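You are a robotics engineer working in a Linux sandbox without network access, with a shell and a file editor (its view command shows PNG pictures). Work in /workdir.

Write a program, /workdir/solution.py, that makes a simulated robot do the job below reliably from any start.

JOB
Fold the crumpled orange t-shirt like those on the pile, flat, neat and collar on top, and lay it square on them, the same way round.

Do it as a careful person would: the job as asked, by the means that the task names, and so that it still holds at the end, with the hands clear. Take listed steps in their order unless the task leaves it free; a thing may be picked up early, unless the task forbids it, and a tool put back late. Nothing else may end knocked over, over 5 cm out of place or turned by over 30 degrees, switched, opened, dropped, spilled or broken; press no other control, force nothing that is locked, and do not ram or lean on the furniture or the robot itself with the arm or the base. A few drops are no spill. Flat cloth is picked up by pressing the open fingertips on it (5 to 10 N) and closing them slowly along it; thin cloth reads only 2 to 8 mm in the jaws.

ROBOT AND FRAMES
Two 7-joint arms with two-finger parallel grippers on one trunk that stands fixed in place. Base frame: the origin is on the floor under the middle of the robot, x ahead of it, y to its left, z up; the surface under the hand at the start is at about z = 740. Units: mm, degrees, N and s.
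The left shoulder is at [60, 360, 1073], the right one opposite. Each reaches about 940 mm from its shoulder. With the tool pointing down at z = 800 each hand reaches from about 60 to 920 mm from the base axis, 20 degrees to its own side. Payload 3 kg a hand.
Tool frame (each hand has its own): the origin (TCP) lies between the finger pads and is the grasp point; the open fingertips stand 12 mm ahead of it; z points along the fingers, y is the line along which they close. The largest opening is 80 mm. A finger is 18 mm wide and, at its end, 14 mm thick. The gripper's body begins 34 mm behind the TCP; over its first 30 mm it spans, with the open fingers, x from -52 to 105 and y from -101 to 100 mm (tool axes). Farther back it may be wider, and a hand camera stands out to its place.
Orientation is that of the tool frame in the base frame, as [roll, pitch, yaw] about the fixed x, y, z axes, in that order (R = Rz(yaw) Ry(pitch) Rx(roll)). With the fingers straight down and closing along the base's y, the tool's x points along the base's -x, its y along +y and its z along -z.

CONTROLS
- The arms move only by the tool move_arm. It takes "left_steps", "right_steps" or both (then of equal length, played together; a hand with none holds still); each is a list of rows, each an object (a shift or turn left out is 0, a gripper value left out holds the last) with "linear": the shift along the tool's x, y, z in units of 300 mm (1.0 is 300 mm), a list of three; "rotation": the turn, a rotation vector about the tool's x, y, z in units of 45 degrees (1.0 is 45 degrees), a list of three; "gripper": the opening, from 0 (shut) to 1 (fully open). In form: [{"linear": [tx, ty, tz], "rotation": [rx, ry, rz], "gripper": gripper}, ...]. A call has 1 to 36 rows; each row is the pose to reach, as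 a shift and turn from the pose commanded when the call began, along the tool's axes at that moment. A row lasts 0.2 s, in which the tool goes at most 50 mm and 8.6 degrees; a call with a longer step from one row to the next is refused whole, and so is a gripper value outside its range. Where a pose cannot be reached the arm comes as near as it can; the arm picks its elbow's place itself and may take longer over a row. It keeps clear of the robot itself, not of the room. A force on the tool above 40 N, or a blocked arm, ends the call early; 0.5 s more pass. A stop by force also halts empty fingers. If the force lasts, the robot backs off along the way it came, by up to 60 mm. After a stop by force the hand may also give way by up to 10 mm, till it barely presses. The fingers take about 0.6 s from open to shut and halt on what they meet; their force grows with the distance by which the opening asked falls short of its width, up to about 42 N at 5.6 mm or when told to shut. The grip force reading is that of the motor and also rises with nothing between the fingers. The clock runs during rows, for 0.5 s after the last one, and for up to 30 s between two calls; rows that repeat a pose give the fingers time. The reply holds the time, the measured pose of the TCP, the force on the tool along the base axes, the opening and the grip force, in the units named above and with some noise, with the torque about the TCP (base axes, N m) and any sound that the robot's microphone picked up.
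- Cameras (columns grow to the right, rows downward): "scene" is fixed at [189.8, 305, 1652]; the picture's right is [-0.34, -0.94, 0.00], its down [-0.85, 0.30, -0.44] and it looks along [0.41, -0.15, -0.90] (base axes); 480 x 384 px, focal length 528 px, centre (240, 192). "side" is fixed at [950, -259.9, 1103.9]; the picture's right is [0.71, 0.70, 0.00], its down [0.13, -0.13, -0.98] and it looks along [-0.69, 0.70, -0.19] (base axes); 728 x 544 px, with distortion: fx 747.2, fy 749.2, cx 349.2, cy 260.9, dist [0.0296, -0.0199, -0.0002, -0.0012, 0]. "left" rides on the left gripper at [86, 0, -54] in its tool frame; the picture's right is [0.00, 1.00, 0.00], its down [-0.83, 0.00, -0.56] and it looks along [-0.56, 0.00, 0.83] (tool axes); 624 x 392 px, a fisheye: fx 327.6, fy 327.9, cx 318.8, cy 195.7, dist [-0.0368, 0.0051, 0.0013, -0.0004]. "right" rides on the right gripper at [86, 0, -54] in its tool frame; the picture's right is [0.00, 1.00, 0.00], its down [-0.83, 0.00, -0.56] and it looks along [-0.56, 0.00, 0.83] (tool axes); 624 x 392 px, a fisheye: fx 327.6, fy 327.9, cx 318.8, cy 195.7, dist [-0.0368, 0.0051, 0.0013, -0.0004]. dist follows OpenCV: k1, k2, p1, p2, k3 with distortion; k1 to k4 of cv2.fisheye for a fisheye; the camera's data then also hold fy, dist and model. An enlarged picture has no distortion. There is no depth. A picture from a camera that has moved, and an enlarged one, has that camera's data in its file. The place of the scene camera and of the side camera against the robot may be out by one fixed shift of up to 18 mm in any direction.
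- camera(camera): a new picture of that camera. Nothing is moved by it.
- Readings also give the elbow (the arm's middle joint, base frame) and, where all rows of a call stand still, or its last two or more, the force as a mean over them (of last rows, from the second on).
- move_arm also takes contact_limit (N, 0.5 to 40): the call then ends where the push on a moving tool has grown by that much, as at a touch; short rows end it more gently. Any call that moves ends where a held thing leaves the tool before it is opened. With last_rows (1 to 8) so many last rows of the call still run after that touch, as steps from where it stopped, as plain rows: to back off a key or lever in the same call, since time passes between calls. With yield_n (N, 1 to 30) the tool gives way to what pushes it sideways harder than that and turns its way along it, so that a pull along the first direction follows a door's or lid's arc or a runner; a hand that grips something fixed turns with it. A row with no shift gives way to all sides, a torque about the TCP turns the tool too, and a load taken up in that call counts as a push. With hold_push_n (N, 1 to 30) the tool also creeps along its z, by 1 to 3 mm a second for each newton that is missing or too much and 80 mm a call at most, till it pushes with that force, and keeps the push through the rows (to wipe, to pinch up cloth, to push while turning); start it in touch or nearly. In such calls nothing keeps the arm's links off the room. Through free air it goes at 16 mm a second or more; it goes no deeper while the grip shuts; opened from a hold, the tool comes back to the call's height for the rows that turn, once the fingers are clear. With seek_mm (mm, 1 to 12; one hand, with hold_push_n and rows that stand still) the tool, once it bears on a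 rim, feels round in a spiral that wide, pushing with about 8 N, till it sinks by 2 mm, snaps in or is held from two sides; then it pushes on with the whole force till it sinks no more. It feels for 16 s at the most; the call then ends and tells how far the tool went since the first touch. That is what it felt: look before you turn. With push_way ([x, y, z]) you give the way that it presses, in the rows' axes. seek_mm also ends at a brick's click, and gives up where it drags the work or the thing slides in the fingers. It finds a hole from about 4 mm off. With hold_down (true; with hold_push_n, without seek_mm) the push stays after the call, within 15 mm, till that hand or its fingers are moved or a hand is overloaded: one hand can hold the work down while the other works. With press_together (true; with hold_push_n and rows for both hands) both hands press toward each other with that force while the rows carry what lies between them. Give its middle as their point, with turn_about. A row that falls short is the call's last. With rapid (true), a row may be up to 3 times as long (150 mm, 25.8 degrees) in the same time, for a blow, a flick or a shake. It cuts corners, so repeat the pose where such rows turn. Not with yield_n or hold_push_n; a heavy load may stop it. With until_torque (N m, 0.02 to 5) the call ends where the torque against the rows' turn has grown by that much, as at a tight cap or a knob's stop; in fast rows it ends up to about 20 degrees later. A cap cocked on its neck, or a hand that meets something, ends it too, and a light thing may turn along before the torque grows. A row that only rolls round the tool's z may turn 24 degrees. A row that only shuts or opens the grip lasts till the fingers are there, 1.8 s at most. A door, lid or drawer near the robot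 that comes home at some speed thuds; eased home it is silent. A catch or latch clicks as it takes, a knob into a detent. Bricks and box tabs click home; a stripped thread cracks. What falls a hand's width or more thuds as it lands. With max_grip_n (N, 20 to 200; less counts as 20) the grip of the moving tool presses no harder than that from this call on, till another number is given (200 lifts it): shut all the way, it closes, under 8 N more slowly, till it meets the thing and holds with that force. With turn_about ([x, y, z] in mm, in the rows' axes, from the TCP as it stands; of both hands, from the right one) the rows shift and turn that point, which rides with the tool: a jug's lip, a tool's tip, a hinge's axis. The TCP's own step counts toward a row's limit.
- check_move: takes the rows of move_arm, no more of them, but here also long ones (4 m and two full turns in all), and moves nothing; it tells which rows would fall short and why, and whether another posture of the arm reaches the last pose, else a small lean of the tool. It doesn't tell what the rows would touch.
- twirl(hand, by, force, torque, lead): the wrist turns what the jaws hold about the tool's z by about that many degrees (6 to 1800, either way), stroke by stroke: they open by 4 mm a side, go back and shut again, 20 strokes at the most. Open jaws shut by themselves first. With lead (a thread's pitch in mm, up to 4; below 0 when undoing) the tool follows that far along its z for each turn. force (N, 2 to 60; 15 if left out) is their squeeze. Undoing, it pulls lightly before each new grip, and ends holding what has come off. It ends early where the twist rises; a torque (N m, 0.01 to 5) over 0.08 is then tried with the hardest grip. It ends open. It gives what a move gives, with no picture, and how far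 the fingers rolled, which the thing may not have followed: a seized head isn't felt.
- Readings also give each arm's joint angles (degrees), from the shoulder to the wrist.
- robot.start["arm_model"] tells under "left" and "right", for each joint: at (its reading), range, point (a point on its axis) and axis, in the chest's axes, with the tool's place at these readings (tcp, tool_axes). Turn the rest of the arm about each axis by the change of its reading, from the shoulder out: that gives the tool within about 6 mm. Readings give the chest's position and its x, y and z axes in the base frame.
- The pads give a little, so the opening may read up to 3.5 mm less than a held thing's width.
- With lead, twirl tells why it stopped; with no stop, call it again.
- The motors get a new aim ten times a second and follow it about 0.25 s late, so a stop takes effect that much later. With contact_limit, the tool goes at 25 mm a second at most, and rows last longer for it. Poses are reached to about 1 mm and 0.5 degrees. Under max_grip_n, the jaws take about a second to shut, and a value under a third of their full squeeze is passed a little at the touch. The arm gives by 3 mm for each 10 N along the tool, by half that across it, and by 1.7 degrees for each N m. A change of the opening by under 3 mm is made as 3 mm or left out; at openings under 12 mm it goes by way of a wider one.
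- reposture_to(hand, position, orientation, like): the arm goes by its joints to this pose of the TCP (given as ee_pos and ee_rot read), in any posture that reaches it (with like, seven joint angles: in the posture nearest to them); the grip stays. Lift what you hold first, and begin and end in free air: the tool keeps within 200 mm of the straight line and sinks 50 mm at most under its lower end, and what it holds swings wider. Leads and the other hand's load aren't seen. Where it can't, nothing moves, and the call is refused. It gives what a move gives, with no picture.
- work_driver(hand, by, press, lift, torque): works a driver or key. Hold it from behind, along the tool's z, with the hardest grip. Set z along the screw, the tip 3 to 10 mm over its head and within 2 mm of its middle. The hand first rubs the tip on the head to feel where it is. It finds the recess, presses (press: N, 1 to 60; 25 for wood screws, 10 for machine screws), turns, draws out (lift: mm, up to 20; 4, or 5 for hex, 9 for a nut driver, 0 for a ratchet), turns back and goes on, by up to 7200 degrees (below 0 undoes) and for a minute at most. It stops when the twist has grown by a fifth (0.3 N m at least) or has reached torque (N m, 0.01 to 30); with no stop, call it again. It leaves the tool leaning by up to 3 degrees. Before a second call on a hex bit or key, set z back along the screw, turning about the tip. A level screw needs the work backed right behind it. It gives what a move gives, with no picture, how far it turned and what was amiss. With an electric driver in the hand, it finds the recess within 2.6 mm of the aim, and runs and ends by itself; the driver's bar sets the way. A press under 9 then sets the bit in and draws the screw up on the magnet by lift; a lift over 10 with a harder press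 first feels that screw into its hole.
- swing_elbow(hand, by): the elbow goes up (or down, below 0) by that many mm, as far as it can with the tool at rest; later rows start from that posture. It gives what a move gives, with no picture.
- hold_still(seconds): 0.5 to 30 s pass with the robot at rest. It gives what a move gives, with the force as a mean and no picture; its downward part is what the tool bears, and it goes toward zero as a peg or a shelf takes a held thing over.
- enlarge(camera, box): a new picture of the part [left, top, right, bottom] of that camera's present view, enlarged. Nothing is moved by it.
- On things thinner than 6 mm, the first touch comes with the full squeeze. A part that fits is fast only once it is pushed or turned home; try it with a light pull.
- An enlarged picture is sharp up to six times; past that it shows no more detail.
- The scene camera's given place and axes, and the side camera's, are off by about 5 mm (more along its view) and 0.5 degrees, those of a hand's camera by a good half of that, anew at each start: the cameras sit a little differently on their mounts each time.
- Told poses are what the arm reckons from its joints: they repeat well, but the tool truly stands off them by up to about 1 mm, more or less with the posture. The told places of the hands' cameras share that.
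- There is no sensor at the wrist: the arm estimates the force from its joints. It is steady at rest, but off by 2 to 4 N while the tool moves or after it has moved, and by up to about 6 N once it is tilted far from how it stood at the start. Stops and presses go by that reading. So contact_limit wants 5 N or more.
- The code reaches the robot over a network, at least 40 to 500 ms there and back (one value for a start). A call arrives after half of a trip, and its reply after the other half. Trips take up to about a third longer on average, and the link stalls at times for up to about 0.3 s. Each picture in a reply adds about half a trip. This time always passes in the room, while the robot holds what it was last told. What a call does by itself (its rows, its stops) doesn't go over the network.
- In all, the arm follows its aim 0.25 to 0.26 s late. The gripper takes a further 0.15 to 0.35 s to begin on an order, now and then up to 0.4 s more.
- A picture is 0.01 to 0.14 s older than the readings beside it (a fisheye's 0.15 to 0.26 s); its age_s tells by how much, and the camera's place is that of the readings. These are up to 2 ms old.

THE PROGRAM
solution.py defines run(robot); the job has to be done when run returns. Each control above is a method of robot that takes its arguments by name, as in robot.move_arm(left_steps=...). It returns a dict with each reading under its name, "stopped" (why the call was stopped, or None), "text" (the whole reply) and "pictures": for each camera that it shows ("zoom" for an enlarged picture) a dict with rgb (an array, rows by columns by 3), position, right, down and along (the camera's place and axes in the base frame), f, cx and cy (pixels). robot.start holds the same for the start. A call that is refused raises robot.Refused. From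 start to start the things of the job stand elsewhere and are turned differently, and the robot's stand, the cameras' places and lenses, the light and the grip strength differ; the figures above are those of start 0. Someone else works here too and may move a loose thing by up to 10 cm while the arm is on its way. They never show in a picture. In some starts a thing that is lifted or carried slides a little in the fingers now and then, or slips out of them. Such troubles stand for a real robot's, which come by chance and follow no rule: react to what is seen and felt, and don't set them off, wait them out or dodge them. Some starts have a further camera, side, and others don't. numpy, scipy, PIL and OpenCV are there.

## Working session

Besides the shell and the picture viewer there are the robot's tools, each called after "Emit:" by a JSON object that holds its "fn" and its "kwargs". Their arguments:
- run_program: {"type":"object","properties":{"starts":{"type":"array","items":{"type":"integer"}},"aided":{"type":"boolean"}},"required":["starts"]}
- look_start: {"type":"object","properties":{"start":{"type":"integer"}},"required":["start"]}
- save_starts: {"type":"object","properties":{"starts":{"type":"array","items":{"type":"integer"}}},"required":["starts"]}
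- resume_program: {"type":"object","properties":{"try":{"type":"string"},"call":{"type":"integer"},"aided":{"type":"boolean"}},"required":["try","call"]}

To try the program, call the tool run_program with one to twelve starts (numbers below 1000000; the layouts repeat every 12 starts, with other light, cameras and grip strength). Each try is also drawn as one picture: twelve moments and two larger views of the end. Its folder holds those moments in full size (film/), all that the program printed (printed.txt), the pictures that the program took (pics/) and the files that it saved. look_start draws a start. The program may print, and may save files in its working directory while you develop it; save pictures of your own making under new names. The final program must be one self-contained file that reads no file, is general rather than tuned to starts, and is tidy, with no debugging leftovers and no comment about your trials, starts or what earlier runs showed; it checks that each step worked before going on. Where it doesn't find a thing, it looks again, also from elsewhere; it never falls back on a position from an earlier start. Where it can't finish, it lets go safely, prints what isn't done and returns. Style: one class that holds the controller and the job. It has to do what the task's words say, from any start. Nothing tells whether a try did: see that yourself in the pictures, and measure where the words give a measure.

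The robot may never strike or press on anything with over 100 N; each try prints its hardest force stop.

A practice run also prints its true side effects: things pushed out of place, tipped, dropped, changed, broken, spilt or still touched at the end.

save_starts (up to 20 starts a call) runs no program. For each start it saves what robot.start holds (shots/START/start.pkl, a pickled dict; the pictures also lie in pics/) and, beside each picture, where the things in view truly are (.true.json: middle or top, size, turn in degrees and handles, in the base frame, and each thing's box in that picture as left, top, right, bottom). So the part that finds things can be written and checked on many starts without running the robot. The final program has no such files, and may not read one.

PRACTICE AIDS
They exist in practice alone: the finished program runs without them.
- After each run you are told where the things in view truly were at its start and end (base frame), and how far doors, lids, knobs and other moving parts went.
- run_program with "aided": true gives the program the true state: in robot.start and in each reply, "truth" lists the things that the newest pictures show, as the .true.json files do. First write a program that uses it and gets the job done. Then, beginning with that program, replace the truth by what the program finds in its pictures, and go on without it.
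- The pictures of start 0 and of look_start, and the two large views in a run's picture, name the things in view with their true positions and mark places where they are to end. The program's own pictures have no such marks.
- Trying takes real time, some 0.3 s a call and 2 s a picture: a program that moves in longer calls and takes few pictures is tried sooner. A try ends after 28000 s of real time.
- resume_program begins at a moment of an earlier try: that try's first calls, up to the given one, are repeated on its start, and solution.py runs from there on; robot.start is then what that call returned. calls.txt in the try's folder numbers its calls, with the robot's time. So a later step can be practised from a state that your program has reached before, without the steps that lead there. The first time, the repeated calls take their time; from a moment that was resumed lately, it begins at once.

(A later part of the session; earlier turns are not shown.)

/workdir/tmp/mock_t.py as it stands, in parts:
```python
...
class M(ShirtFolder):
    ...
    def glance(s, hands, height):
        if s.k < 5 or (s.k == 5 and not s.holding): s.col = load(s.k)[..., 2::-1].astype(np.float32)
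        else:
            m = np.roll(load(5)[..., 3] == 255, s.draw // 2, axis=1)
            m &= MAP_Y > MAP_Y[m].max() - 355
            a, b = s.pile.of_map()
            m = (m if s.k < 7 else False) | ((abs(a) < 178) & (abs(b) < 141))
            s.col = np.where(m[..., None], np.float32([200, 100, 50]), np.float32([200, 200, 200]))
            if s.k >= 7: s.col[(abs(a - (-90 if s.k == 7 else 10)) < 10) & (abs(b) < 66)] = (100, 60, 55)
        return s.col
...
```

```bash
cd /workdir && timeout 100 python tmp/mock.py 020 6 | grep '^draw'; D=$(timeout 100 python tmp/mock.py 020 6 | grep '^draw' | awk '{print int($2)}'); sed -i "s#s.draw // 2#$D // 2#" tmp/mock_t.py; sed -n 30,60p tmp/mock_t.py | cut -c1-200; timeout 250 python tmp/mock_t.py 020 6 | tail -5
```

```text
draw 210 77.0 0.0
    def camera(s, camera): return {'pictures': {camera: None}}
def load(k): return cv2.imread(f'runs/{run_}_start{st}/map{k:02d}.png', -1)
class M(ShirtFolder):
    k = 1
    def note(s, tag, *w):
        if tag == 'draw': s.draw = int(w[0])
        if tag == 'move':
            miss = [round(s.reaching(h, s.aim[h])[1]) for h in HANDS]
            if V or max(miss) > 0: print('  ', *[s.aim[h].round() for h in HANDS], miss, round(s.robot.t))
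        elif tag not in ('map', 'snap', 'hands') and (V or tag not in ('pile', 'chest', 'hem', 'work', 'packet', 'corners', 'spots')): print(tag, *[round(x, 1) if isinstance(x, float) else x for x in 
    def orange_share(s, *a): return 0
    def hang_straight(s, f, hang, ws): return {'left': hang+8, 'right': hang-8}
    def over_corner(s, hand, o): return s.aim[hand][:2]
    def sleeve_pleat(s, *a): return min(ShirtFolder.sleeve_pleat(s, *a), 10)
    def lay_flaw(s, m): ShirtFolder.lay_flaw(s, m); return 0
    def strip_flaw(s, m): ShirtFolder.strip_flaw(s, m); return 0
    def let_go(s, *a): ShirtFolder.let_go(s, *a); s.k += 1
    def glance(s, hands, height):
        if s.k < 5 or (s.k == 5 and not s.holding): s.col = load(s.k)[..., 2::-1].astype(np.float32)
        else:
            m = np.roll(load(5)[..., 3] == 255, 210 // 2, axis=1)
            m &= MAP_Y > MAP_Y[m].max() - 355
            a, b = s.pile.of_map()
            m = (m if s.k < 7 else False) | ((abs(a) < 178) & (abs(b) < 141))
            s.col = np.where(m[..., None], np.float32([200, 100, 50]), np.float32([200, 200, 200]))
            if s.k >= 7: s.col[(abs(a - (-90 if s.k == 7 else 10)) < 10) & (abs(b) < 66)] = (100, 60, 55)
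        return s.col
    def merged(s, h): return s.col
m = M(Fake()); m.run(); print('work', m.work, 'time', m.robot.t)
work [ 568. -172.] time 344.1999999999999
```

Emit:
{"fn": "run_program", "kwargs": {"starts": [84,85,86,87,88,89,90,91,92,93,94,95]}}

```text
start 84: the program ran to its end; ended at 365 s after 188 calls; force stops 0; side effects: none; picture: runs/047_start84/film.png
truly, at the start (base frame, mm): orange t-shirt middle [465.0, 389.0, 768.0], its own corners (two of the hem, then the upper outer ends) [[378.0, 175.0, 745.0], [296.0, 610.0, 742.0], [575.0, 418.0, 745.0], [549.0, 347.0, 741.0]], the middle of its top edge [528.0, 412.0, 779.0], 27% lying open; folded orange t-shirt middle [480.0, -94.0, 769.0], turned -89.0 degrees; folded orange t-shirt middle [486.0, -102.0, 749.0], turned -91.0 degrees
truly, at the end (base frame, mm): orange t-shirt middle [465.0, -88.0, 789.0], its own corners (two of the hem, then the upper outer ends) [[568.0, -16.0, 788.0], [549.0, -137.0, 785.0], [532.0, -47.0, 797.0], [468.0, -86.0, 787.0]], the middle of its top edge [647.0, -87.0, 781.0], 31% lying open

start 85: the program ran to its end; ended at 418 s after 210 calls; force stops 0; side effects: none; picture: runs/047_start85/film.png
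truly, at the start (base frame, mm): orange t-shirt middle [540.0, -131.0, 768.0], its own corners (two of the hem, then the upper outer ends) [[470.0, -350.0, 745.0], [355.0, 77.0, 742.0], [649.0, -94.0, 745.0], [628.0, -167.0, 741.0]], the middle of its top edge [602.0, -103.0, 779.0], 27% lying open; folded orange t-shirt middle [530.0, -544.0, 769.0], turned -89.0 degrees; folded orange t-shirt middle [536.0, -552.0, 749.0], turned -91.0 degrees
truly, at the end (base frame, mm): orange t-shirt middle [495.0, -530.0, 792.0], its own corners (two of the hem, then the upper outer ends) [[608.0, -462.0, 792.0], [578.0, -564.0, 797.0], [551.0, -497.0, 800.0], [480.0, -508.0, 785.0]], the middle of its top edge [669.0, -525.0, 783.0], 29% lying open

start 86: the program ran to its end; ended at 537 s after 245 calls; force stops 0; side effects: none; picture: runs/047_start86/film.png
truly, at the start (base frame, mm): orange t-shirt middle [577.0, 43.0, 768.0], its own corners (two of the hem, then the upper outer ends) [[457.0, -154.0, 745.0], [447.0, 289.0, 742.0], [691.0, 54.0, 745.0], [653.0, -12.0, 741.0]], the middle of its top edge [643.0, 55.0, 779.0], 27% lying open; folded orange t-shirt middle [530.0, -444.0, 769.0], turned -89.0 degrees; folded orange t-shirt middle [536.0, -452.0, 749.0], turned -91.0 degrees
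truly, at the end (base frame, mm): orange t-shirt middle [506.0, -425.0, 790.0], its own corners (two of the hem, then the upper outer ends) [[626.0, -364.0, 790.0], [606.0, -508.0, 786.0], [577.0, -392.0, 798.0], [518.0, -425.0, 784.0]], the middle of its top edge [665.0, -441.0, 781.0], 30% lying open

start 87: the program ran to its end; ended at 608 s after 264 calls; force stops 0; side effects: none; picture: runs/047_start87/film.png
truly, at the start (base frame, mm): orange t-shirt middle [669.0, 113.0, 768.0], its own corners (two of the hem, then the upper outer ends) [[592.0, -105.0, 745.0], [490.0, 326.0, 742.0], [778.0, 147.0, 745.0], [755.0, 75.0, 741.0]], the middle of its top edge [730.0, 139.0, 779.0], 27% lying open; folded orange t-shirt middle [630.0, -344.0, 769.0], turned -89.0 degrees; folded orange t-shirt middle [636.0, -352.0, 749.0], turned -91.0 degrees
truly, at the end (base frame, mm): orange t-shirt middle [594.0, -326.0, 791.0], its own corners (two of the hem, then the upper outer ends) [[725.0, -289.0, 789.0], [699.0, -395.0, 785.0], [596.0, -317.0, 801.0], [599.0, -336.0, 784.0]], the middle of its top edge [788.0, -352.0, 782.0], 29% lying open

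start 88: the program ran to its end; ended at 431 s after 207 calls; force stops 0; side effects: none; picture: runs/047_start88/film.png
truly, at the start (base frame, mm): orange t-shirt middle [631.0, 66.0, 768.0], its own corners (two of the hem, then the upper outer ends) [[534.0, -143.0, 745.0], [473.0, 295.0, 742.0], [742.0, 90.0, 745.0], [713.0, 20.0, 741.0]], the middle of its top edge [694.0, 87.0, 779.0], 27% lying open; folded orange t-shirt middle [630.0, -394.0, 769.0], turned -89.0 degrees; folded orange t-shirt middle [636.0, -402.0, 749.0], turned -91.0 degrees
truly, at the end (base frame, mm): orange t-shirt middle [598.0, -399.0, 792.0], its own corners (two of the hem, then the upper outer ends) [[714.0, -348.0, 787.0], [690.0, -444.0, 785.0], [646.0, -360.0, 799.0], [577.0, -398.0, 787.0]], the middle of its top edge [777.0, -408.0, 781.0], 28% lying open

start 89: the program ran to its end; ended at 517 s after 247 calls; force stops 0; side effects: none; picture: runs/047_start89/film.png
truly, at the start (base frame, mm): orange t-shirt middle [676.0, -54.0, 768.0], its own corners (two of the hem, then the upper outer ends) [[558.0, -252.0, 745.0], [540.0, 191.0, 742.0], [790.0, -42.0, 745.0], [753.0, -109.0, 741.0]], the middle of its top edge [741.0, -41.0, 780.0], 27% lying open; folded orange t-shirt middle [630.0, -494.0, 769.0], turned -89.0 degrees; folded orange t-shirt middle [636.0, -502.0, 749.0], turned -91.0 degrees
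truly, at the end (base frame, mm): orange t-shirt middle [612.0, -497.0, 790.0], its own corners (two of the hem, then the upper outer ends) [[726.0, -416.0, 786.0], [714.0, -552.0, 785.0], [677.0, -455.0, 795.0], [595.0, -457.0, 792.0]], the middle of its top edge [798.0, -494.0, 781.0], 30% lying open

start 90: the program ran to its end; ended at 521 s after 267 calls; force stops 0; side effects: none; picture: runs/047_start90/film.png
truly, at the start (base frame, mm): orange t-shirt middle [645.0, -80.0, 768.0], its own corners (two of the hem, then the upper outer ends) [[530.0, -280.0, 745.0], [509.0, 162.0, 742.0], [759.0, -66.0, 745.0], [723.0, -133.0, 741.0]], the middle of its top edge [711.0, -66.0, 779.0], 26% lying open; folded orange t-shirt middle [630.0, -494.0, 769.0], turned -89.0 degrees; folded orange t-shirt middle [636.0, -502.0, 749.0], turned -91.0 degrees
truly, at the end (base frame, mm): orange t-shirt middle [611.0, -500.0, 790.0], its own corners (two of the hem, then the upper outer ends) [[706.0, -438.0, 791.0], [703.0, -540.0, 785.0], [670.0, -446.0, 793.0], [644.0, -537.0, 784.0]], the middle of its top edge [803.0, -473.0, 781.0], 30% lying open

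start 91: the program ran to its end; ended at 535 s after 263 calls; force stops 0; side effects: none; picture: runs/047_start91/film.png
truly, at the start (base frame, mm): orange t-shirt middle [528.0, 51.0, 768.0], its own corners (two of the hem, then the upper outer ends) [[512.0, -179.0, 745.0], [301.0, 210.0, 742.0], [625.0, 113.0, 745.0], [621.0, 37.0, 741.0]], the middle of its top edge [581.0, 93.0, 779.0], 27% lying open; folded orange t-shirt middle [480.0, -394.0, 769.0], turned -89.0 degrees; folded orange t-shirt middle [486.0, -402.0, 749.0], turned -91.0 degrees
truly, at the end (base frame, mm): orange t-shirt middle [450.0, -370.0, 790.0], its own corners (two of the hem, then the upper outer ends) [[559.0, -309.0, 785.0], [530.0, -424.0, 787.0], [513.0, -338.0, 786.0], [448.0, -327.0, 784.0]], the middle of its top edge [631.0, -385.0, 781.0], 31% lying open

start 92: the program ran to its end; ended at 592 s after 283 calls; force stops 0; side effects: none; picture: runs/047_start92/film.png
truly, at the start (base frame, mm): orange t-shirt middle [671.0, 204.0, 768.0], its own corners (two of the hem, then the upper outer ends) [[588.0, -11.0, 745.0], [500.0, 423.0, 742.0], [782.0, 234.0, 745.0], [756.0, 163.0, 741.0]], the middle of its top edge [734.0, 228.0, 779.0], 26% lying open; folded orange t-shirt middle [630.0, -244.0, 769.0], turned -89.0 degrees; folded orange t-shirt middle [636.0, -252.0, 749.0], turned -91.0 degrees
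truly, at the end (base frame, mm): orange t-shirt middle [604.0, -235.0, 791.0], its own corners (two of the hem, then the upper outer ends) [[721.0, -175.0, 789.0], [702.0, -300.0, 785.0], [637.0, -191.0, 796.0], [609.0, -238.0, 787.0]], the middle of its top edge [803.0, -241.0, 781.0], 29% lying open

start 93: the program ran to its end; ended at 424 s after 210 calls; force stops 0; side effects: none; picture: runs/047_start93/film.png
truly, at the start (base frame, mm): orange t-shirt middle [533.0, 46.0, 768.0], its own corners (two of the hem, then the upper outer ends) [[505.0, -183.0, 745.0], [314.0, 216.0, 742.0], [633.0, 102.0, 745.0], [626.0, 27.0, 741.0]], the middle of its top edge [588.0, 85.0, 779.0], 27% lying open; folded orange t-shirt middle [480.0, -394.0, 769.0], turned -89.0 degrees; folded orange t-shirt middle [486.0, -402.0, 749.0], turned -91.0 degrees
truly, at the end (base frame, mm): orange t-shirt middle [445.0, -397.0, 790.0], its own corners (two of the hem, then the upper outer ends) [[558.0, -330.0, 790.0], [514.0, -454.0, 792.0], [491.0, -367.0, 803.0], [460.0, -403.0, 784.0]], the middle of its top edge [643.0, -406.0, 781.0], 31% lying open

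start 94: the program ran to its end; ended at 415 s after 203 calls; force stops 0; side effects: none; picture: runs/047_start94/film.png
truly, at the start (base frame, mm): orange t-shirt middle [478.0, 388.0, 768.0], its own corners (two of the hem, then the upper outer ends) [[401.0, 171.0, 745.0], [300.0, 601.0, 742.0], [587.0, 422.0, 745.0], [563.0, 350.0, 741.0]], the middle of its top edge [539.0, 414.0, 779.0], 26% lying open; folded orange t-shirt middle [480.0, -94.0, 769.0], turned -89.0 degrees; folded orange t-shirt middle [486.0, -102.0, 749.0], turned -91.0 degrees
truly, at the end (base frame, mm): orange t-shirt middle [455.0, -83.0, 791.0], its own corners (two of the hem, then the upper outer ends) [[566.0, -21.0, 789.0], [566.0, -141.0, 788.0], [486.0, -52.0, 795.0], [469.0, -93.0, 784.0]], the middle of its top edge [642.0, -87.0, 781.0], 29% lying open
Trying again: the shirt slipped from the left hand

start 95: the program ran to its end; ended at 502 s after 218 calls; force stops 0; side effects: none; picture: runs/047_start95/film.png
truly, at the start (base frame, mm): orange t-shirt middle [540.0, -172.0, 768.0], its own corners (two of the hem, then the upper outer ends) [[439.0, -379.0, 745.0], [388.0, 61.0, 742.0], [653.0, -150.0, 745.0], [621.0, -219.0, 741.0]], the middle of its top edge [605.0, -153.0, 779.0], 26% lying open; folded orange t-shirt middle [530.0, -644.0, 769.0], turned -89.0 degrees; folded orange t-shirt middle [536.0, -652.0, 749.0], turned -91.0 degrees
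truly, at the end (base frame, mm): orange t-shirt middle [501.0, -638.0, 792.0], its own corners (two of the hem, then the upper outer ends) [[611.0, -592.0, 796.0], [603.0, -679.0, 793.0], [556.0, -603.0, 796.0], [482.0, -585.0, 790.0]], the middle of its top edge [640.0, -651.0, 781.0], 28% lying open
```

```bash
cd /workdir && cmp solution.py tmp/tidy_v14.py && python tmp/v4.py 4 047:84 047:85 047:86 047:87 047:88 047:89 047:90 047:91 047:92 047:93 047:94 047:95; ls runs/047_start95; cat tmp/v4.py
```

```text
calls.txt
film
film.png
pics
printed.txt
solution.py
import cv2, numpy as np, sys, glob, json
sys.path.insert(0,'.')
from main import *
T=[]
for a in sys.argv[2:]:
    d='runs/'+a.replace(':','_start')
    fs=sorted(glob.glob(d+'/pics/*_right.json')); J=[json.load(open(f)) for f in fs]
    J=[j.get('camera',j) for j in J]
    i=[i for i,j in enumerate(J) if j['position'][2]>1300][-1]
    pic=dict(J[i],rgb=cv2.imread(fs[i][:-4]+'png'))
    col=ShirtFolder.seen_at(pic,MAP_X,MAP_Y,800.)[0][...,::-1]
    m=min(blobs(ShirtFolder.orange(col)),key=lambda m:np.linalg.norm(points_of(m).mean(0)-pic['position'][:2]))
    pile=Frame(points_of(m).mean(0),0)
    s,w=np.meshgrid(np.arange(225,-205,-1.),np.arange(170,-170,-1.),indexing='ij')
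    im=ShirtFolder.seen_at(pic,*pile.at(s,w).transpose(2,0,1),800.)[0]
    c=np.clip(im+0.8*(im-cv2.GaussianBlur(im,(0,0),9)),0,255).astype(np.uint8); cv2.putText(c,a,(3,14),0,.5,(255,0,0),1); T.append(c)
C=int(sys.argv[1]); T+=[0*T[0]]*(-len(T)%C)
cv2.imwrite('tmp/c.png',np.vstack([np.hstack(T[i:i+C]) for i in range(0,len(T),C)]))
```

View /workdir/tmp/c.png

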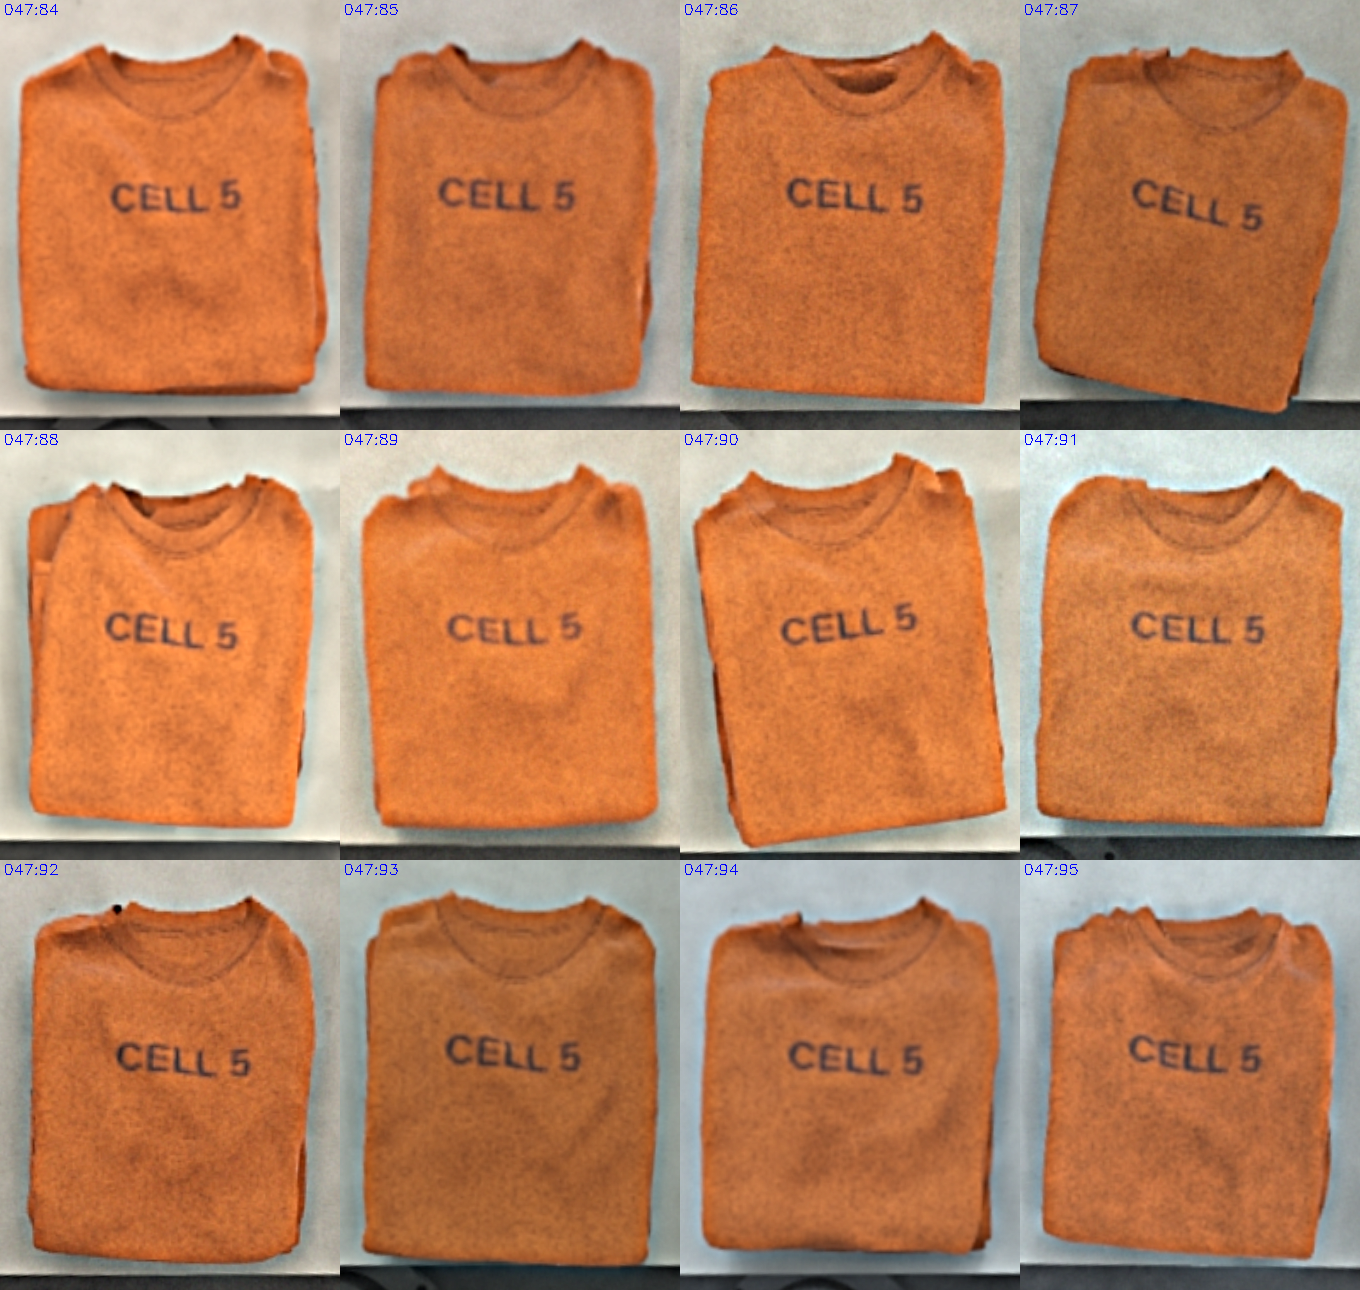

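View /workdir/runs/047_start95/film.png

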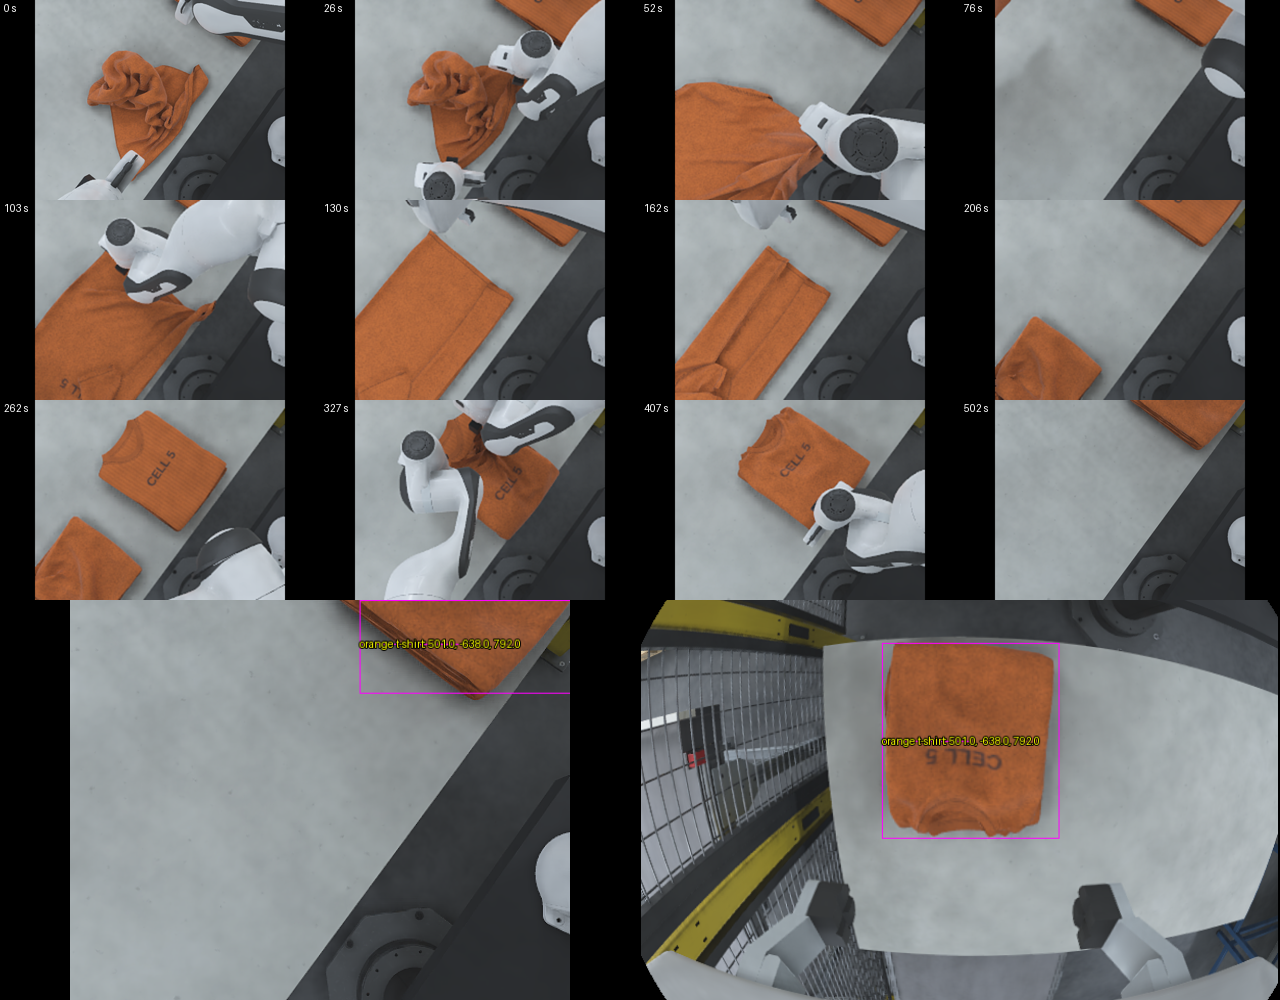

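```bash
cd /workdir && wc -l solution.py && cat solution.py | sed -n 1,420p
```

```text
1201 solution.py
"""Fold a crumpled orange t-shirt and lay it on the pile of folded ones."""
import re

import cv2
import numpy as np
from scipy.spatial.transform import Rotation

HANDS = ("left", "right")

# The robot (mm, degrees).
SHOULDER = {"left": np.array([60.0, 360.0, 1073.0]), "right": np.array([60.0, -360.0, 1073.0])}
UPPER_ARM, FOREARM, WRIST_OFFSET, TOOL_LENGTH = 327.0, 393.0, 88.0, 207.6
WRIST_RANGE = (270.0, 708.0)
YAW_RANGE = {"left": np.array([-200.0, 110.0]), "right": np.array([-110.0, 200.0])}
FACING = {"left": -90.0, "right": 90.0}
FINGERTIP, HIGHEST = 12.0, 780.0
FINGERS_DOWN = Rotation.from_matrix(np.diag([-1.0, 1.0, -1.0]))
TABLE_Z = 740.0

# The map of the table.
CELL = 2.0
MAP_X, MAP_Y = np.meshgrid(np.arange(1200.0, 150.0, -CELL), np.arange(1050.0, -1050.0, -CELL), indexing="ij")

# The shirt.
HALF_WIDTH, LENGTH, SLEEVE, HEAP = 240.0, 670.0, 125.0, 50.0
COLLAR = [(-34, 140), (-17, 92), (0, 76), (-12, 55), (-20, 20), (-20, -20), (-12, -55), (0, -76), (-17, -92), (-34, -140)]
FLANK = [(-34, -140), (-60, -212), (-172, -368), (-292, -292), (-278, -243), (-400, -243)]
SLEEVE_TIP, COLLAR_TO_PRINT = 360.0, 185.0

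# The folds.
PINCH, WIDE_PINCH = 44.0, 54.0
WIDTH_AT_CHEST, WIDTH_AT_HEM = 278.0, 268.0
HEM_BITE, PACKET_BITE, INSET = 40.0, 68.0, 30.0
HEM_SHORT = {"left": 10.0, "right": 3.0}
SKIM = 1.0

# The pile, measured from its middle toward the collar.
PILE_HEIGHT, HANGING = 39.0, 75.0
LANDING, PRINT_AT, PRINT_TO_GRIP = 5.0, 25.0, 128.0
MOST_EXTENT = {"collar": 206.0, "fold": 203.0, "left": 165.0, "right": 165.0}

MOST_FLIPS, MOST_SETBACKS, MOST_SECONDS, REFOLD_SECONDS = 8, 8, 1300.0, 450.0


class Setback(Exception):
    """A step did not work."""


def unit(degrees):
    return np.array([np.cos(np.radians(degrees)), np.sin(np.radians(degrees))])


def heading(vector):
    return np.degrees(np.arctan2(vector[1], vector[0]))


def nearest_turn(angle, to, period=360.0):
    return to + (angle - to + period / 2) % period - period / 2


def middling(values):
    values = values[np.isfinite(values)]
    return np.median(values) if len(values) else np.nan


def place(xy, height, yaw, lean=(0.0, 0.0)):
    """A hand pose: fingertips `height` over the table at xy, turned by yaw, leaning by degrees along x and y."""
    return np.array([xy[0], xy[1], TABLE_Z + FINGERTIP + height, yaw, lean[0], lean[1]], float)


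def raised(pose, up):
    return pose + [0, 0, up, 0, 0, 0]


def cells(points):
    points = np.asarray(points, float)
    return np.round(np.stack([MAP_Y[0, 0] - points[..., 1], MAP_X[0, 0] - points[..., 0]], -1) / CELL).astype(np.int32)


def sample(grid, points):
    at = cells(points)
    return grid[np.clip(at[..., 1], 0, grid.shape[0] - 1), np.clip(at[..., 0], 0, grid.shape[1] - 1)]


def points_of(mask):
    return np.stack([MAP_X[mask], MAP_Y[mask]], -1)


def area_of(mask):
    return np.count_nonzero(mask) * CELL ** 2


def outline_of(mask):
    contours = cv2.findContours(mask.astype(np.uint8), cv2.RETR_EXTERNAL, cv2.CHAIN_APPROX_NONE)[0]
    column, row = max(contours, key=cv2.contourArea)[:, 0].T
    return np.stack([MAP_X[row, column], MAP_Y[row, column]], -1)


def dotted(corners, step):
    corners = np.asarray(corners, float)
    way = np.concatenate([[0], np.cumsum(np.linalg.norm(np.diff(corners, axis=0), axis=1))])
    return np.column_stack([np.interp(np.arange(0, way[-1], step), way, column) for column in corners.T])


def disc(radius):
    size = 2 * int(round(radius / CELL)) + 1
    return cv2.getStructuringElement(cv2.MORPH_ELLIPSE, (size, size))


def blobs(mask, least_area=8000.0):
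    """The connected parts of a mask with their holes filled, largest first."""
    mask = cv2.morphologyEx(mask.astype(np.uint8), cv2.MORPH_OPEN, disc(2))
    contours = cv2.findContours(mask, cv2.RETR_EXTERNAL, cv2.CHAIN_APPROX_NONE)[0]
    return [cv2.drawContours(np.zeros_like(mask), [c], 0, 1, -1) > 0
            for c in sorted(contours, key=cv2.contourArea, reverse=True) if cv2.contourArea(c) * CELL ** 2 > least_area]


class Frame:
    """Coordinates on the table: s along a heading (hem to collar), w to the left of it."""

    def __init__(self, origin, angle):
        self.origin, self.angle = np.asarray(origin, float), angle
        self.axes = np.array([unit(angle), unit(angle + 90)])

    def at(self, s, w):
        return self.origin + np.stack(np.broadcast_arrays(s, w), -1) @ self.axes

    def of(self, points):
        return ((np.asarray(points) - self.origin) @ self.axes.T).T

    def of_map(self):
        return self.of(np.dstack([MAP_X.T, MAP_Y.T]))


class ShirtFolder:
    def __init__(self, robot):
        self.robot = robot
        self.state = robot.start
        self.aim = {hand: self.measured(hand, 0.0) for hand in HANDS}
        self.holding, self.hold_failed, self.shoulder_missed, self.untouched = set(), False, False, True
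        self.face_down, self.flips, self.smoothed, self.on_pile = False, 0, False, False
        self.pile = self.pile_home = None
        self.right_edge = -np.inf

    # ---------------------------------------------------------------- motion

    def measured(self, hand, yaw_near):
        turn = Rotation.from_euler("xyz", self.state[hand + "_ee_rot"], degrees=True)
        fingers = turn.apply([0, 0, 1])
        lean = np.degrees(np.arccos(np.clip(-fingers[2], -1, 1))) * unit(heading(fingers))
        yaw = (self.attitude(0.0, lean).inv() * turn).as_rotvec(degrees=True)[2]
        return np.array([*self.state[hand + "_ee_pos"], nearest_turn(-yaw, yaw_near), *lean])

    @staticmethod
    def attitude(yaw, lean):
        tilt = Rotation.from_rotvec([lean[1], -lean[0], 0.0], degrees=True)
        return tilt * Rotation.from_euler("z", yaw, degrees=True) * FINGERS_DOWN

    def wrist_miss(self, hand, position, leans):
        """For each lean, how far the wrist is out of its range, or so near that the elbow backs out past the table's end."""
        size = np.radians(np.linalg.norm(leans, axis=1))
        fingers = np.column_stack([np.radians(leans) * np.sinc(size / np.pi)[:, None], -np.cos(size)])
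        flange = position - SHOULDER[hand] - TOOL_LENGTH * fingers
        across = flange - np.sum(flange * fingers, axis=1, keepdims=True) * fingers
        x, y, z = (flange - WRIST_OFFSET * across / np.linalg.norm(across, axis=1, keepdims=True)).T
        reach = np.sqrt(x ** 2 + y ** 2 + z ** 2)
        due = np.clip(reach, *WRIST_RANGE)
        rise = np.arcsin(z / reach) + np.arccos((UPPER_ARM ** 2 + due ** 2 - FOREARM ** 2) / (2 * UPPER_ARM * due))
        elbow_y = SHOULDER[hand][1] + UPPER_ARM * np.cos(rise) * y / np.hypot(x, y)
        return np.abs(reach - due) + np.maximum(self.right_edge - 55 - elbow_y, 0)

    def reaching(self, hand, pose):
        """The pose with the least extra lean that brings the wrist into its range, and by how much it still misses."""
        azimuth = heading(pose[:3] - SHOULDER[hand])
        extra = np.arange(-50.0, 90.0, 0.25)
        leans = pose[4:] + extra[:, None] * unit(azimuth)
        miss = self.wrist_miss(hand, pose[:3], leans)
        best = np.argmin(miss + 0.2 * np.abs(extra))
        return np.array([*pose[:3], np.clip(pose[3], *(azimuth + YAW_RANGE[hand])), *leans[best]]), miss[best]

    def seated(self, hand, pose, most_turn=60):
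        """The pose brought into reach by turning it and leaning it about its closing line, or None."""
        turn, extra = (grid.ravel() for grid in np.meshgrid(np.arange(-most_turn, most_turn + 1, 3), np.arange(-36, 37)))
        across = unit(pose[3] + turn).T
        leans = np.linalg.norm(pose[4:]) * unit(heading(pose[4:]) + turn).T + extra[:, None] * across
        lean = np.sum(leans * across, axis=1)
        aside = np.abs(extra * (across @ unit(heading(pose[:3] - SHOULDER[hand]) + 90)))
        # Past these leans the camera or the gripper's body meets the table.
        possible = (self.wrist_miss(hand, pose[:3], leans) < 0.5) & (-36 <= lean) & (lean <= 22)
        best = np.argmin(np.where(possible, np.abs(turn) + 0.5 * np.abs(extra) + 4 * np.maximum(aside - 5, 0), np.inf))
        return np.array([*pose[:3], pose[3] + turn[best], *leans[best]]) if possible.any() else None

    def in_reach(self, hand, pose):
        """The seated pose, if need be a little nearer to the arm."""
        for nearer in range(0, 45, 4):
            seated = self.seated(hand, pose - [*nearer * unit(heading(pose[:3] - SHOULDER[hand])), 0, 0, 0, 0])
            if seated is not None:
                return seated
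        raise Setback("the shirt lies out of reach")

    def farthest_x(self, hand, y, height):
        return next((x for x in np.arange(1000.0, 400.0, -10.0) if self.reaching(hand, place((x, y), height, 0))[1] < 0.5), 400.0)

    def move(self, ways, speed=48.0, ease=1, opening=None, **options):
        """Take the hands through their lists of poses, in step with each other."""
        ways = {hand: np.vstack([self.aim[hand], way]) for hand, way in ways.items()}
        legs = len(next(iter(ways.values()))) - 1

        def along(hand, times):
            way = ways[hand]
            poses = np.column_stack([np.interp(times, np.arange(legs + 1), column) for column in way.T])
            return np.array([self.reaching(hand, pose)[0] for pose in poses])

        fine = np.linspace(0, legs, 16 * legs + 1)
        cost = np.full(len(fine) - 1, 1e-3)
        for hand in ways:
            step = np.diff(along(hand, fine), axis=0)
            cost = np.maximum.reduce([cost, np.linalg.norm(step[:, :3], axis=1) / speed, np.linalg.norm(step[:, 3:], axis=1) / 7.5])
        total = np.concatenate([[0], np.cumsum(cost)])
        if ease > 1:
            marks = np.linspace(0, total[-1], int(np.ceil(total[-1])) + 1)
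            marks = np.convolve(np.pad(marks, ease - 1, mode="edge"), np.ones(ease) / ease, "valid")[1:]
        else:
            marks = np.concatenate([np.linspace(a, b, int(np.ceil(b - a)) + 1)[1:] for a, b in zip(total[:-1:16], total[16::16])])
        return self.play({hand: along(hand, np.interp(marks, total, fine)) for hand in ways}, opening, **options)

    def play(self, rows, opening=None, jolts=0, **options):
        """Run the rows; so many times, they go on after a passing jolt or a halt near the other arm."""
        rows = {hand: np.vstack([self.aim[hand], poses]) for hand, poses in rows.items()}
        steps = [np.diff(poses, axis=0) for poses in rows.values()]
        parts = np.max([np.maximum(np.linalg.norm(d[:, :3], axis=1) / 49.5, np.linalg.norm(d[:, 3:], axis=1) / 8.2) for d in steps], axis=0)
        times = np.concatenate([i + np.arange(1, n + 1) / n for i, n in enumerate(np.floor(parts).astype(int) + 1)])
        rows = {hand: np.column_stack([np.interp(times, np.arange(len(poses)), c) for c in poses.T]) for hand, poses in rows.items()}
        openings = np.broadcast_to(opening, len(parts))[np.ceil(times).astype(int) - 1]
        first = 0
        while first < len(times):
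            going = "right" in rows and np.linalg.norm(rows["right"][-1, :3] - self.aim["right"][:3]) > 105
            last = first + (3 if going and not self.tuck_elbow() else 36)
            steps = {hand + "_steps": [self.row(hand, *row) for row in zip(poses[first:last], openings[first:])] for hand, poses in rows.items()}
            self.state = self.robot.move_arm(**steps, **options)
            short = False
            for hand, poses in rows.items():
                goal = poses[first:last][-1]
                here = self.measured(hand, (goal[3] + self.aim[hand][3]) / 2)
                miss = np.linalg.norm(here[:3] - goal[:3])
                astray = miss > 7 or np.linalg.norm(here[3:] - goal[3:]) > 3 or "hand out of reach" in self.state["text"]
                self.aim[hand] = here if astray or self.state["stopped"] else goal
                short |= miss > 15
            empty = {hand for hand in self.holding if self.state[hand + "_opening"] < 0.8}
            if empty:
                self.holding -= empty
                raise Setback("the shirt slipped from the %s hand" % " and the ".join(empty))
            jolt = re.search(r"row (\d+).*(passed its limit|(meet|near) the other arm)", self.state["text"])
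            if jolt and jolts and max(np.linalg.norm(self.state[hand + "_contact_force"]) for hand in rows) < 14:
                rest = min(first + int(jolt[1]), len(times)) - 1
                return self.play({hand: poses[rest:] for hand, poses in rows.items()}, openings[rest:], jolts - 1, **options)
            if short or self.state["stopped"]:
                return False
            first = last
        return True

    def tuck_elbow(self):
        """Raise the right elbow if it has dodged out to the side, where it could meet the room; tells whether it is up."""
        def out():
            flange = self.aim["right"][:2] - TOOL_LENGTH * np.radians(self.aim["right"][4:])
            shoulder = SHOULDER["right"][:2]
            return (self.state["right_elbow"][:2] - shoulder) @ unit(heading(flange - shoulder) - 90) > 45
        if out():
            self.state = self.robot.swing_elbow(hand="right", by=300)
        return not out()

    def row(self, hand, pose, opening):
        start = self.aim[hand]
        back = self.attitude(start[3], start[4:]).inv()
        row = {"linear": (back.apply(pose[:3] - start[:3]) / 300).tolist(),
               "rotation": ((back * self.attitude(pose[3], pose[4:])).as_rotvec(degrees=True) / 45).tolist()}
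        if opening is not None:
            row["gripper"] = float(opening) / 80
        return row

    def shifted(self, hand, xy=(0.0, 0.0), up=0.0):
        return self.aim[hand] + [xy[0], xy[1], up, 0, 0, 0]

    def carry(self, ways, speed=48.0, ease=1):
        if not self.move(ways, speed, ease, jolts=4):
            raise Setback("an arm could not follow its way")

    @staticmethod
    def aside(hand, pose):
        """The pose from which a hand slips in under the other arm; elsewhere, the pose itself."""
        other = SHOULDER[hand][:2] * [1, -1]
        return pose - [0, np.sign(other[1]) * 1.5 * max(400 - np.linalg.norm(pose[:2] - other), 0), 0, 0, 0, 0]

    def rise(self, hands, height):
        low = [hand for hand in hands if self.aim[hand][2] < TABLE_Z + height]
        if low:
            self.move({hand: [self.shifted(hand, up=TABLE_Z + height - self.aim[hand][2])] for hand in low})

    def travel(self, poses, opening):
        """Take empty hands through free air to their poses, and leave their elbows upright."""
        self.rise(poses, 70)
        self.move({hand: [self.aside(hand, self.aim[hand]), self.aside(hand, pose), pose] for hand, pose in poses.items()}, ease=2, opening=opening)
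        for hand, pose in poses.items():
            self.aim[hand] = self.measured(hand, self.aim[hand][3])
            self.untwist(hand, self.reaching(hand, pose)[0])

    def untwist(self, hand, pose):
        if abs(self.twist(hand)) > 25 or np.linalg.norm(self.aim[hand] - pose) > 12:
            side, azimuth = (1 if hand == "right" else -1), heading(pose[:3] - SHOULDER[hand])
            self.reposture(hand, pose, [side * azimuth, 20, 0, 100, 0, 60, side * (azimuth - pose[3])])

    def twist(self, hand):
        return self.state[hand + "_joint angles"][2]

    def twist_right_arm(self, twist):
        """Twist the upper arm, with the hand at rest."""
        change = twist - self.twist("right")
        self.reposture("right", self.aim["right"], np.add(self.state["right_joint angles"], [-change, 0, change, 0, 0, 0, 0]).tolist())

    def reposture(self, hand, pose, like):
        orientation = self.attitude(pose[3], pose[4:]).as_euler("xyz", degrees=True)
        try:
            self.state = self.robot.reposture_to(hand=hand, position=pose[:3].tolist(), orientation=orientation.tolist(), like=like)
        except self.robot.Refused:
            return
        self.aim[hand] = self.measured(hand, pose[3])

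    def press(self, poses, opening, thickness, force, scooping=False):
        """Set the open fingertips on the cloth that lies at these poses, with about that force."""
        poses = {hand: self.in_reach(hand, pose) for hand, pose in poses.items()}
        self.travel({hand: raised(pose, thickness + 60) for hand, pose in poses.items()}, opening)
        for hand, pose in poses.items():
            self.check_in_place(hand, pose, thickness)
            if scooping:
                pose[:2] = self.over_corner(hand, opening)
        self.carry({hand: [raised(pose, thickness)] for hand, pose in poses.items()}, 30)
        free = set(poses)
        for _ in range(4):
            arrived = self.move({hand: [raised(poses[hand], 0.4)] for hand in free}, speed=2.5, contact_limit=8)
            free = {hand for hand in free if not arrived and hand not in (self.state["stopped"] or "")}
            if not free:
                break
        else:
            raise Setback("a hand could not get down to the shirt")
        rows = {}
        for hand in poses:
            sink = 0.0 if self.gap(hand) < 0.8 else 0.3 * force
            rows[hand] = raised(self.skimming(hand, opening) if scooping else self.aim[hand], self.state[hand + "_ee_pos"][2] - sink - self.aim[hand][2])
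        self.play({hand: [row] for hand, row in rows.items()})

    def gap(self, hand):
        """The height of the hand's outer fingertip over the table."""
        tips = Rotation.from_euler("xyz", self.state[hand + "_ee_rot"], degrees=True).apply(
            [[x, y * (self.state[hand + "_opening"] / 2 + 14), FINGERTIP] for x in (-9, 9) for y in (-1, 1)])
        return self.state[hand + "_ee_pos"][2] + tips[tips[:, :2] @ self.closing(hand) < 0, 2].min() - TABLE_Z

    def skimming(self, hand, opening):
        """The hand's pose for that opening, tilted so that the inner finger bears on the cloth and the outer one skims the table."""
        now, gap = self.state[hand + "_opening"], self.gap(hand)
        tilt = np.radians(self.measured(hand, self.aim[hand][3])[4:] @ self.closing(hand))
        # The cloth under the inner finger gives as the fingers close.
        step = ((now + 14) * tilt + gap - SKIM) * (opening + 100) / (now + 100)
        due = np.clip(step / (opening + 14), -0.03, 0.24)
        up = SKIM - gap + (opening / 2 + 14) * due - (now / 2 + 14) * tilt
        return self.aim[hand] + [0, 0, max(up, -3.5), 0, *np.degrees(due - tilt) * self.closing(hand)]

    def closing(self, hand):
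        """The way along the hand's closing line that leads into the shirt."""
        line = unit(self.aim[hand][3] + 90)
        return line * np.sign(line @ (self.middle - self.aim[hand][:2]))

    def gather(self, hands, wide, narrow, sweep):
        """Close the fingers while the hands go into the shirt, by the share `sweep` of a finger's way."""
        openings = np.linspace(wide, max(narrow, 8), int((wide - narrow) / 5 + 1.5))
        rows = {hand: [(self.skimming(hand, opening) if sweep > 0 else self.aim[hand]) + [*sweep * (wide - opening) / 2 * self.closing(hand), 0, 0, 0, 0]
                       for opening in openings] for hand in hands}
        self.play(rows, [*openings[1:], narrow], jolts=1)

    def shove(self, hand, way):
        """With the inner finger raised, push the edge of the cloth that far in, for a deeper bite."""
        closing, start = self.closing(hand), self.aim[hand]
        rocked, farther = np.array([0, 0, 7.2, 0, *7 * closing]), np.array([*way * closing, 0, 0, 0, 0])
        self.carry({hand: [start + rocked / 2, start + rocked, start + rocked + farther, start + rocked / 2 + farther, start + farther]}, 6)

    def pinch(self, grips, opening=PINCH, thickness=12.0, force=9.0, least=1.0, sweep=0.0, shove=0.0):
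        """Take the cloth between the fingers; a hand that catches too little tries again, harder and farther in."""
        for harder in (0, 2, 3):
            self.press(grips, opening, thickness, force + harder, sweep > 0)
            if shove and "left" in grips:
                self.shove("left", shove)
            if sweep > 0:
                for wide, narrow in ((1, 0.72), (0.72, 0.45), (0.45, 0)):
                    self.gather(grips, wide * opening, narrow * opening, sweep)
            elif sweep:
                self.gather(grips, opening, 0, sweep)
            else:
                self.play({hand: [self.aim[hand]] for hand in grips}, opening / 2)
            self.play({hand: [self.aim[hand]] for hand in grips}, 0.0, jolts=2)
            self.untouched = False
            self.holding |= {hand for hand in grips if self.state[hand + "_opening"] >= least}
            grips = {hand: pose + [*(4 if sweep < 0 else 14) * unit(heading(self.middle - pose[:2])), 0, 0, 0, 0]
                     for hand, pose in grips.items() if hand not in self.holding}
            if not grips:
                return
            self.move({hand: [self.shifted(hand, up=4)] for hand in grips})
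            self.let_go(grips)
        raise Setback("a hand could not catch the cloth")

    def let_go(self, hands, sweep=(0.0, 0.0), opening=40.0):
        """Open the hands, sweep the gathered cloth flat and rise."""
        self.holding -= set(hands)
        self.hold_failed &= "right" in self.holding
        self.play({hand: [self.aim[hand]] for hand in hands}, opening)
        ways = {}
        for hand in hands:
            # The sweep ends where the hand would have to lean its body into the cloth.
            for part in np.linspace(sweep, (0, 0), 9):
                if np.linalg.norm(self.reaching(hand, self.shifted(hand, part))[0][4:] - self.aim[hand][4:]) < 9:
                    break
            ways[hand] = [self.shifted(hand, part), self.shifted(hand, 1.3 * part, 80)]
```

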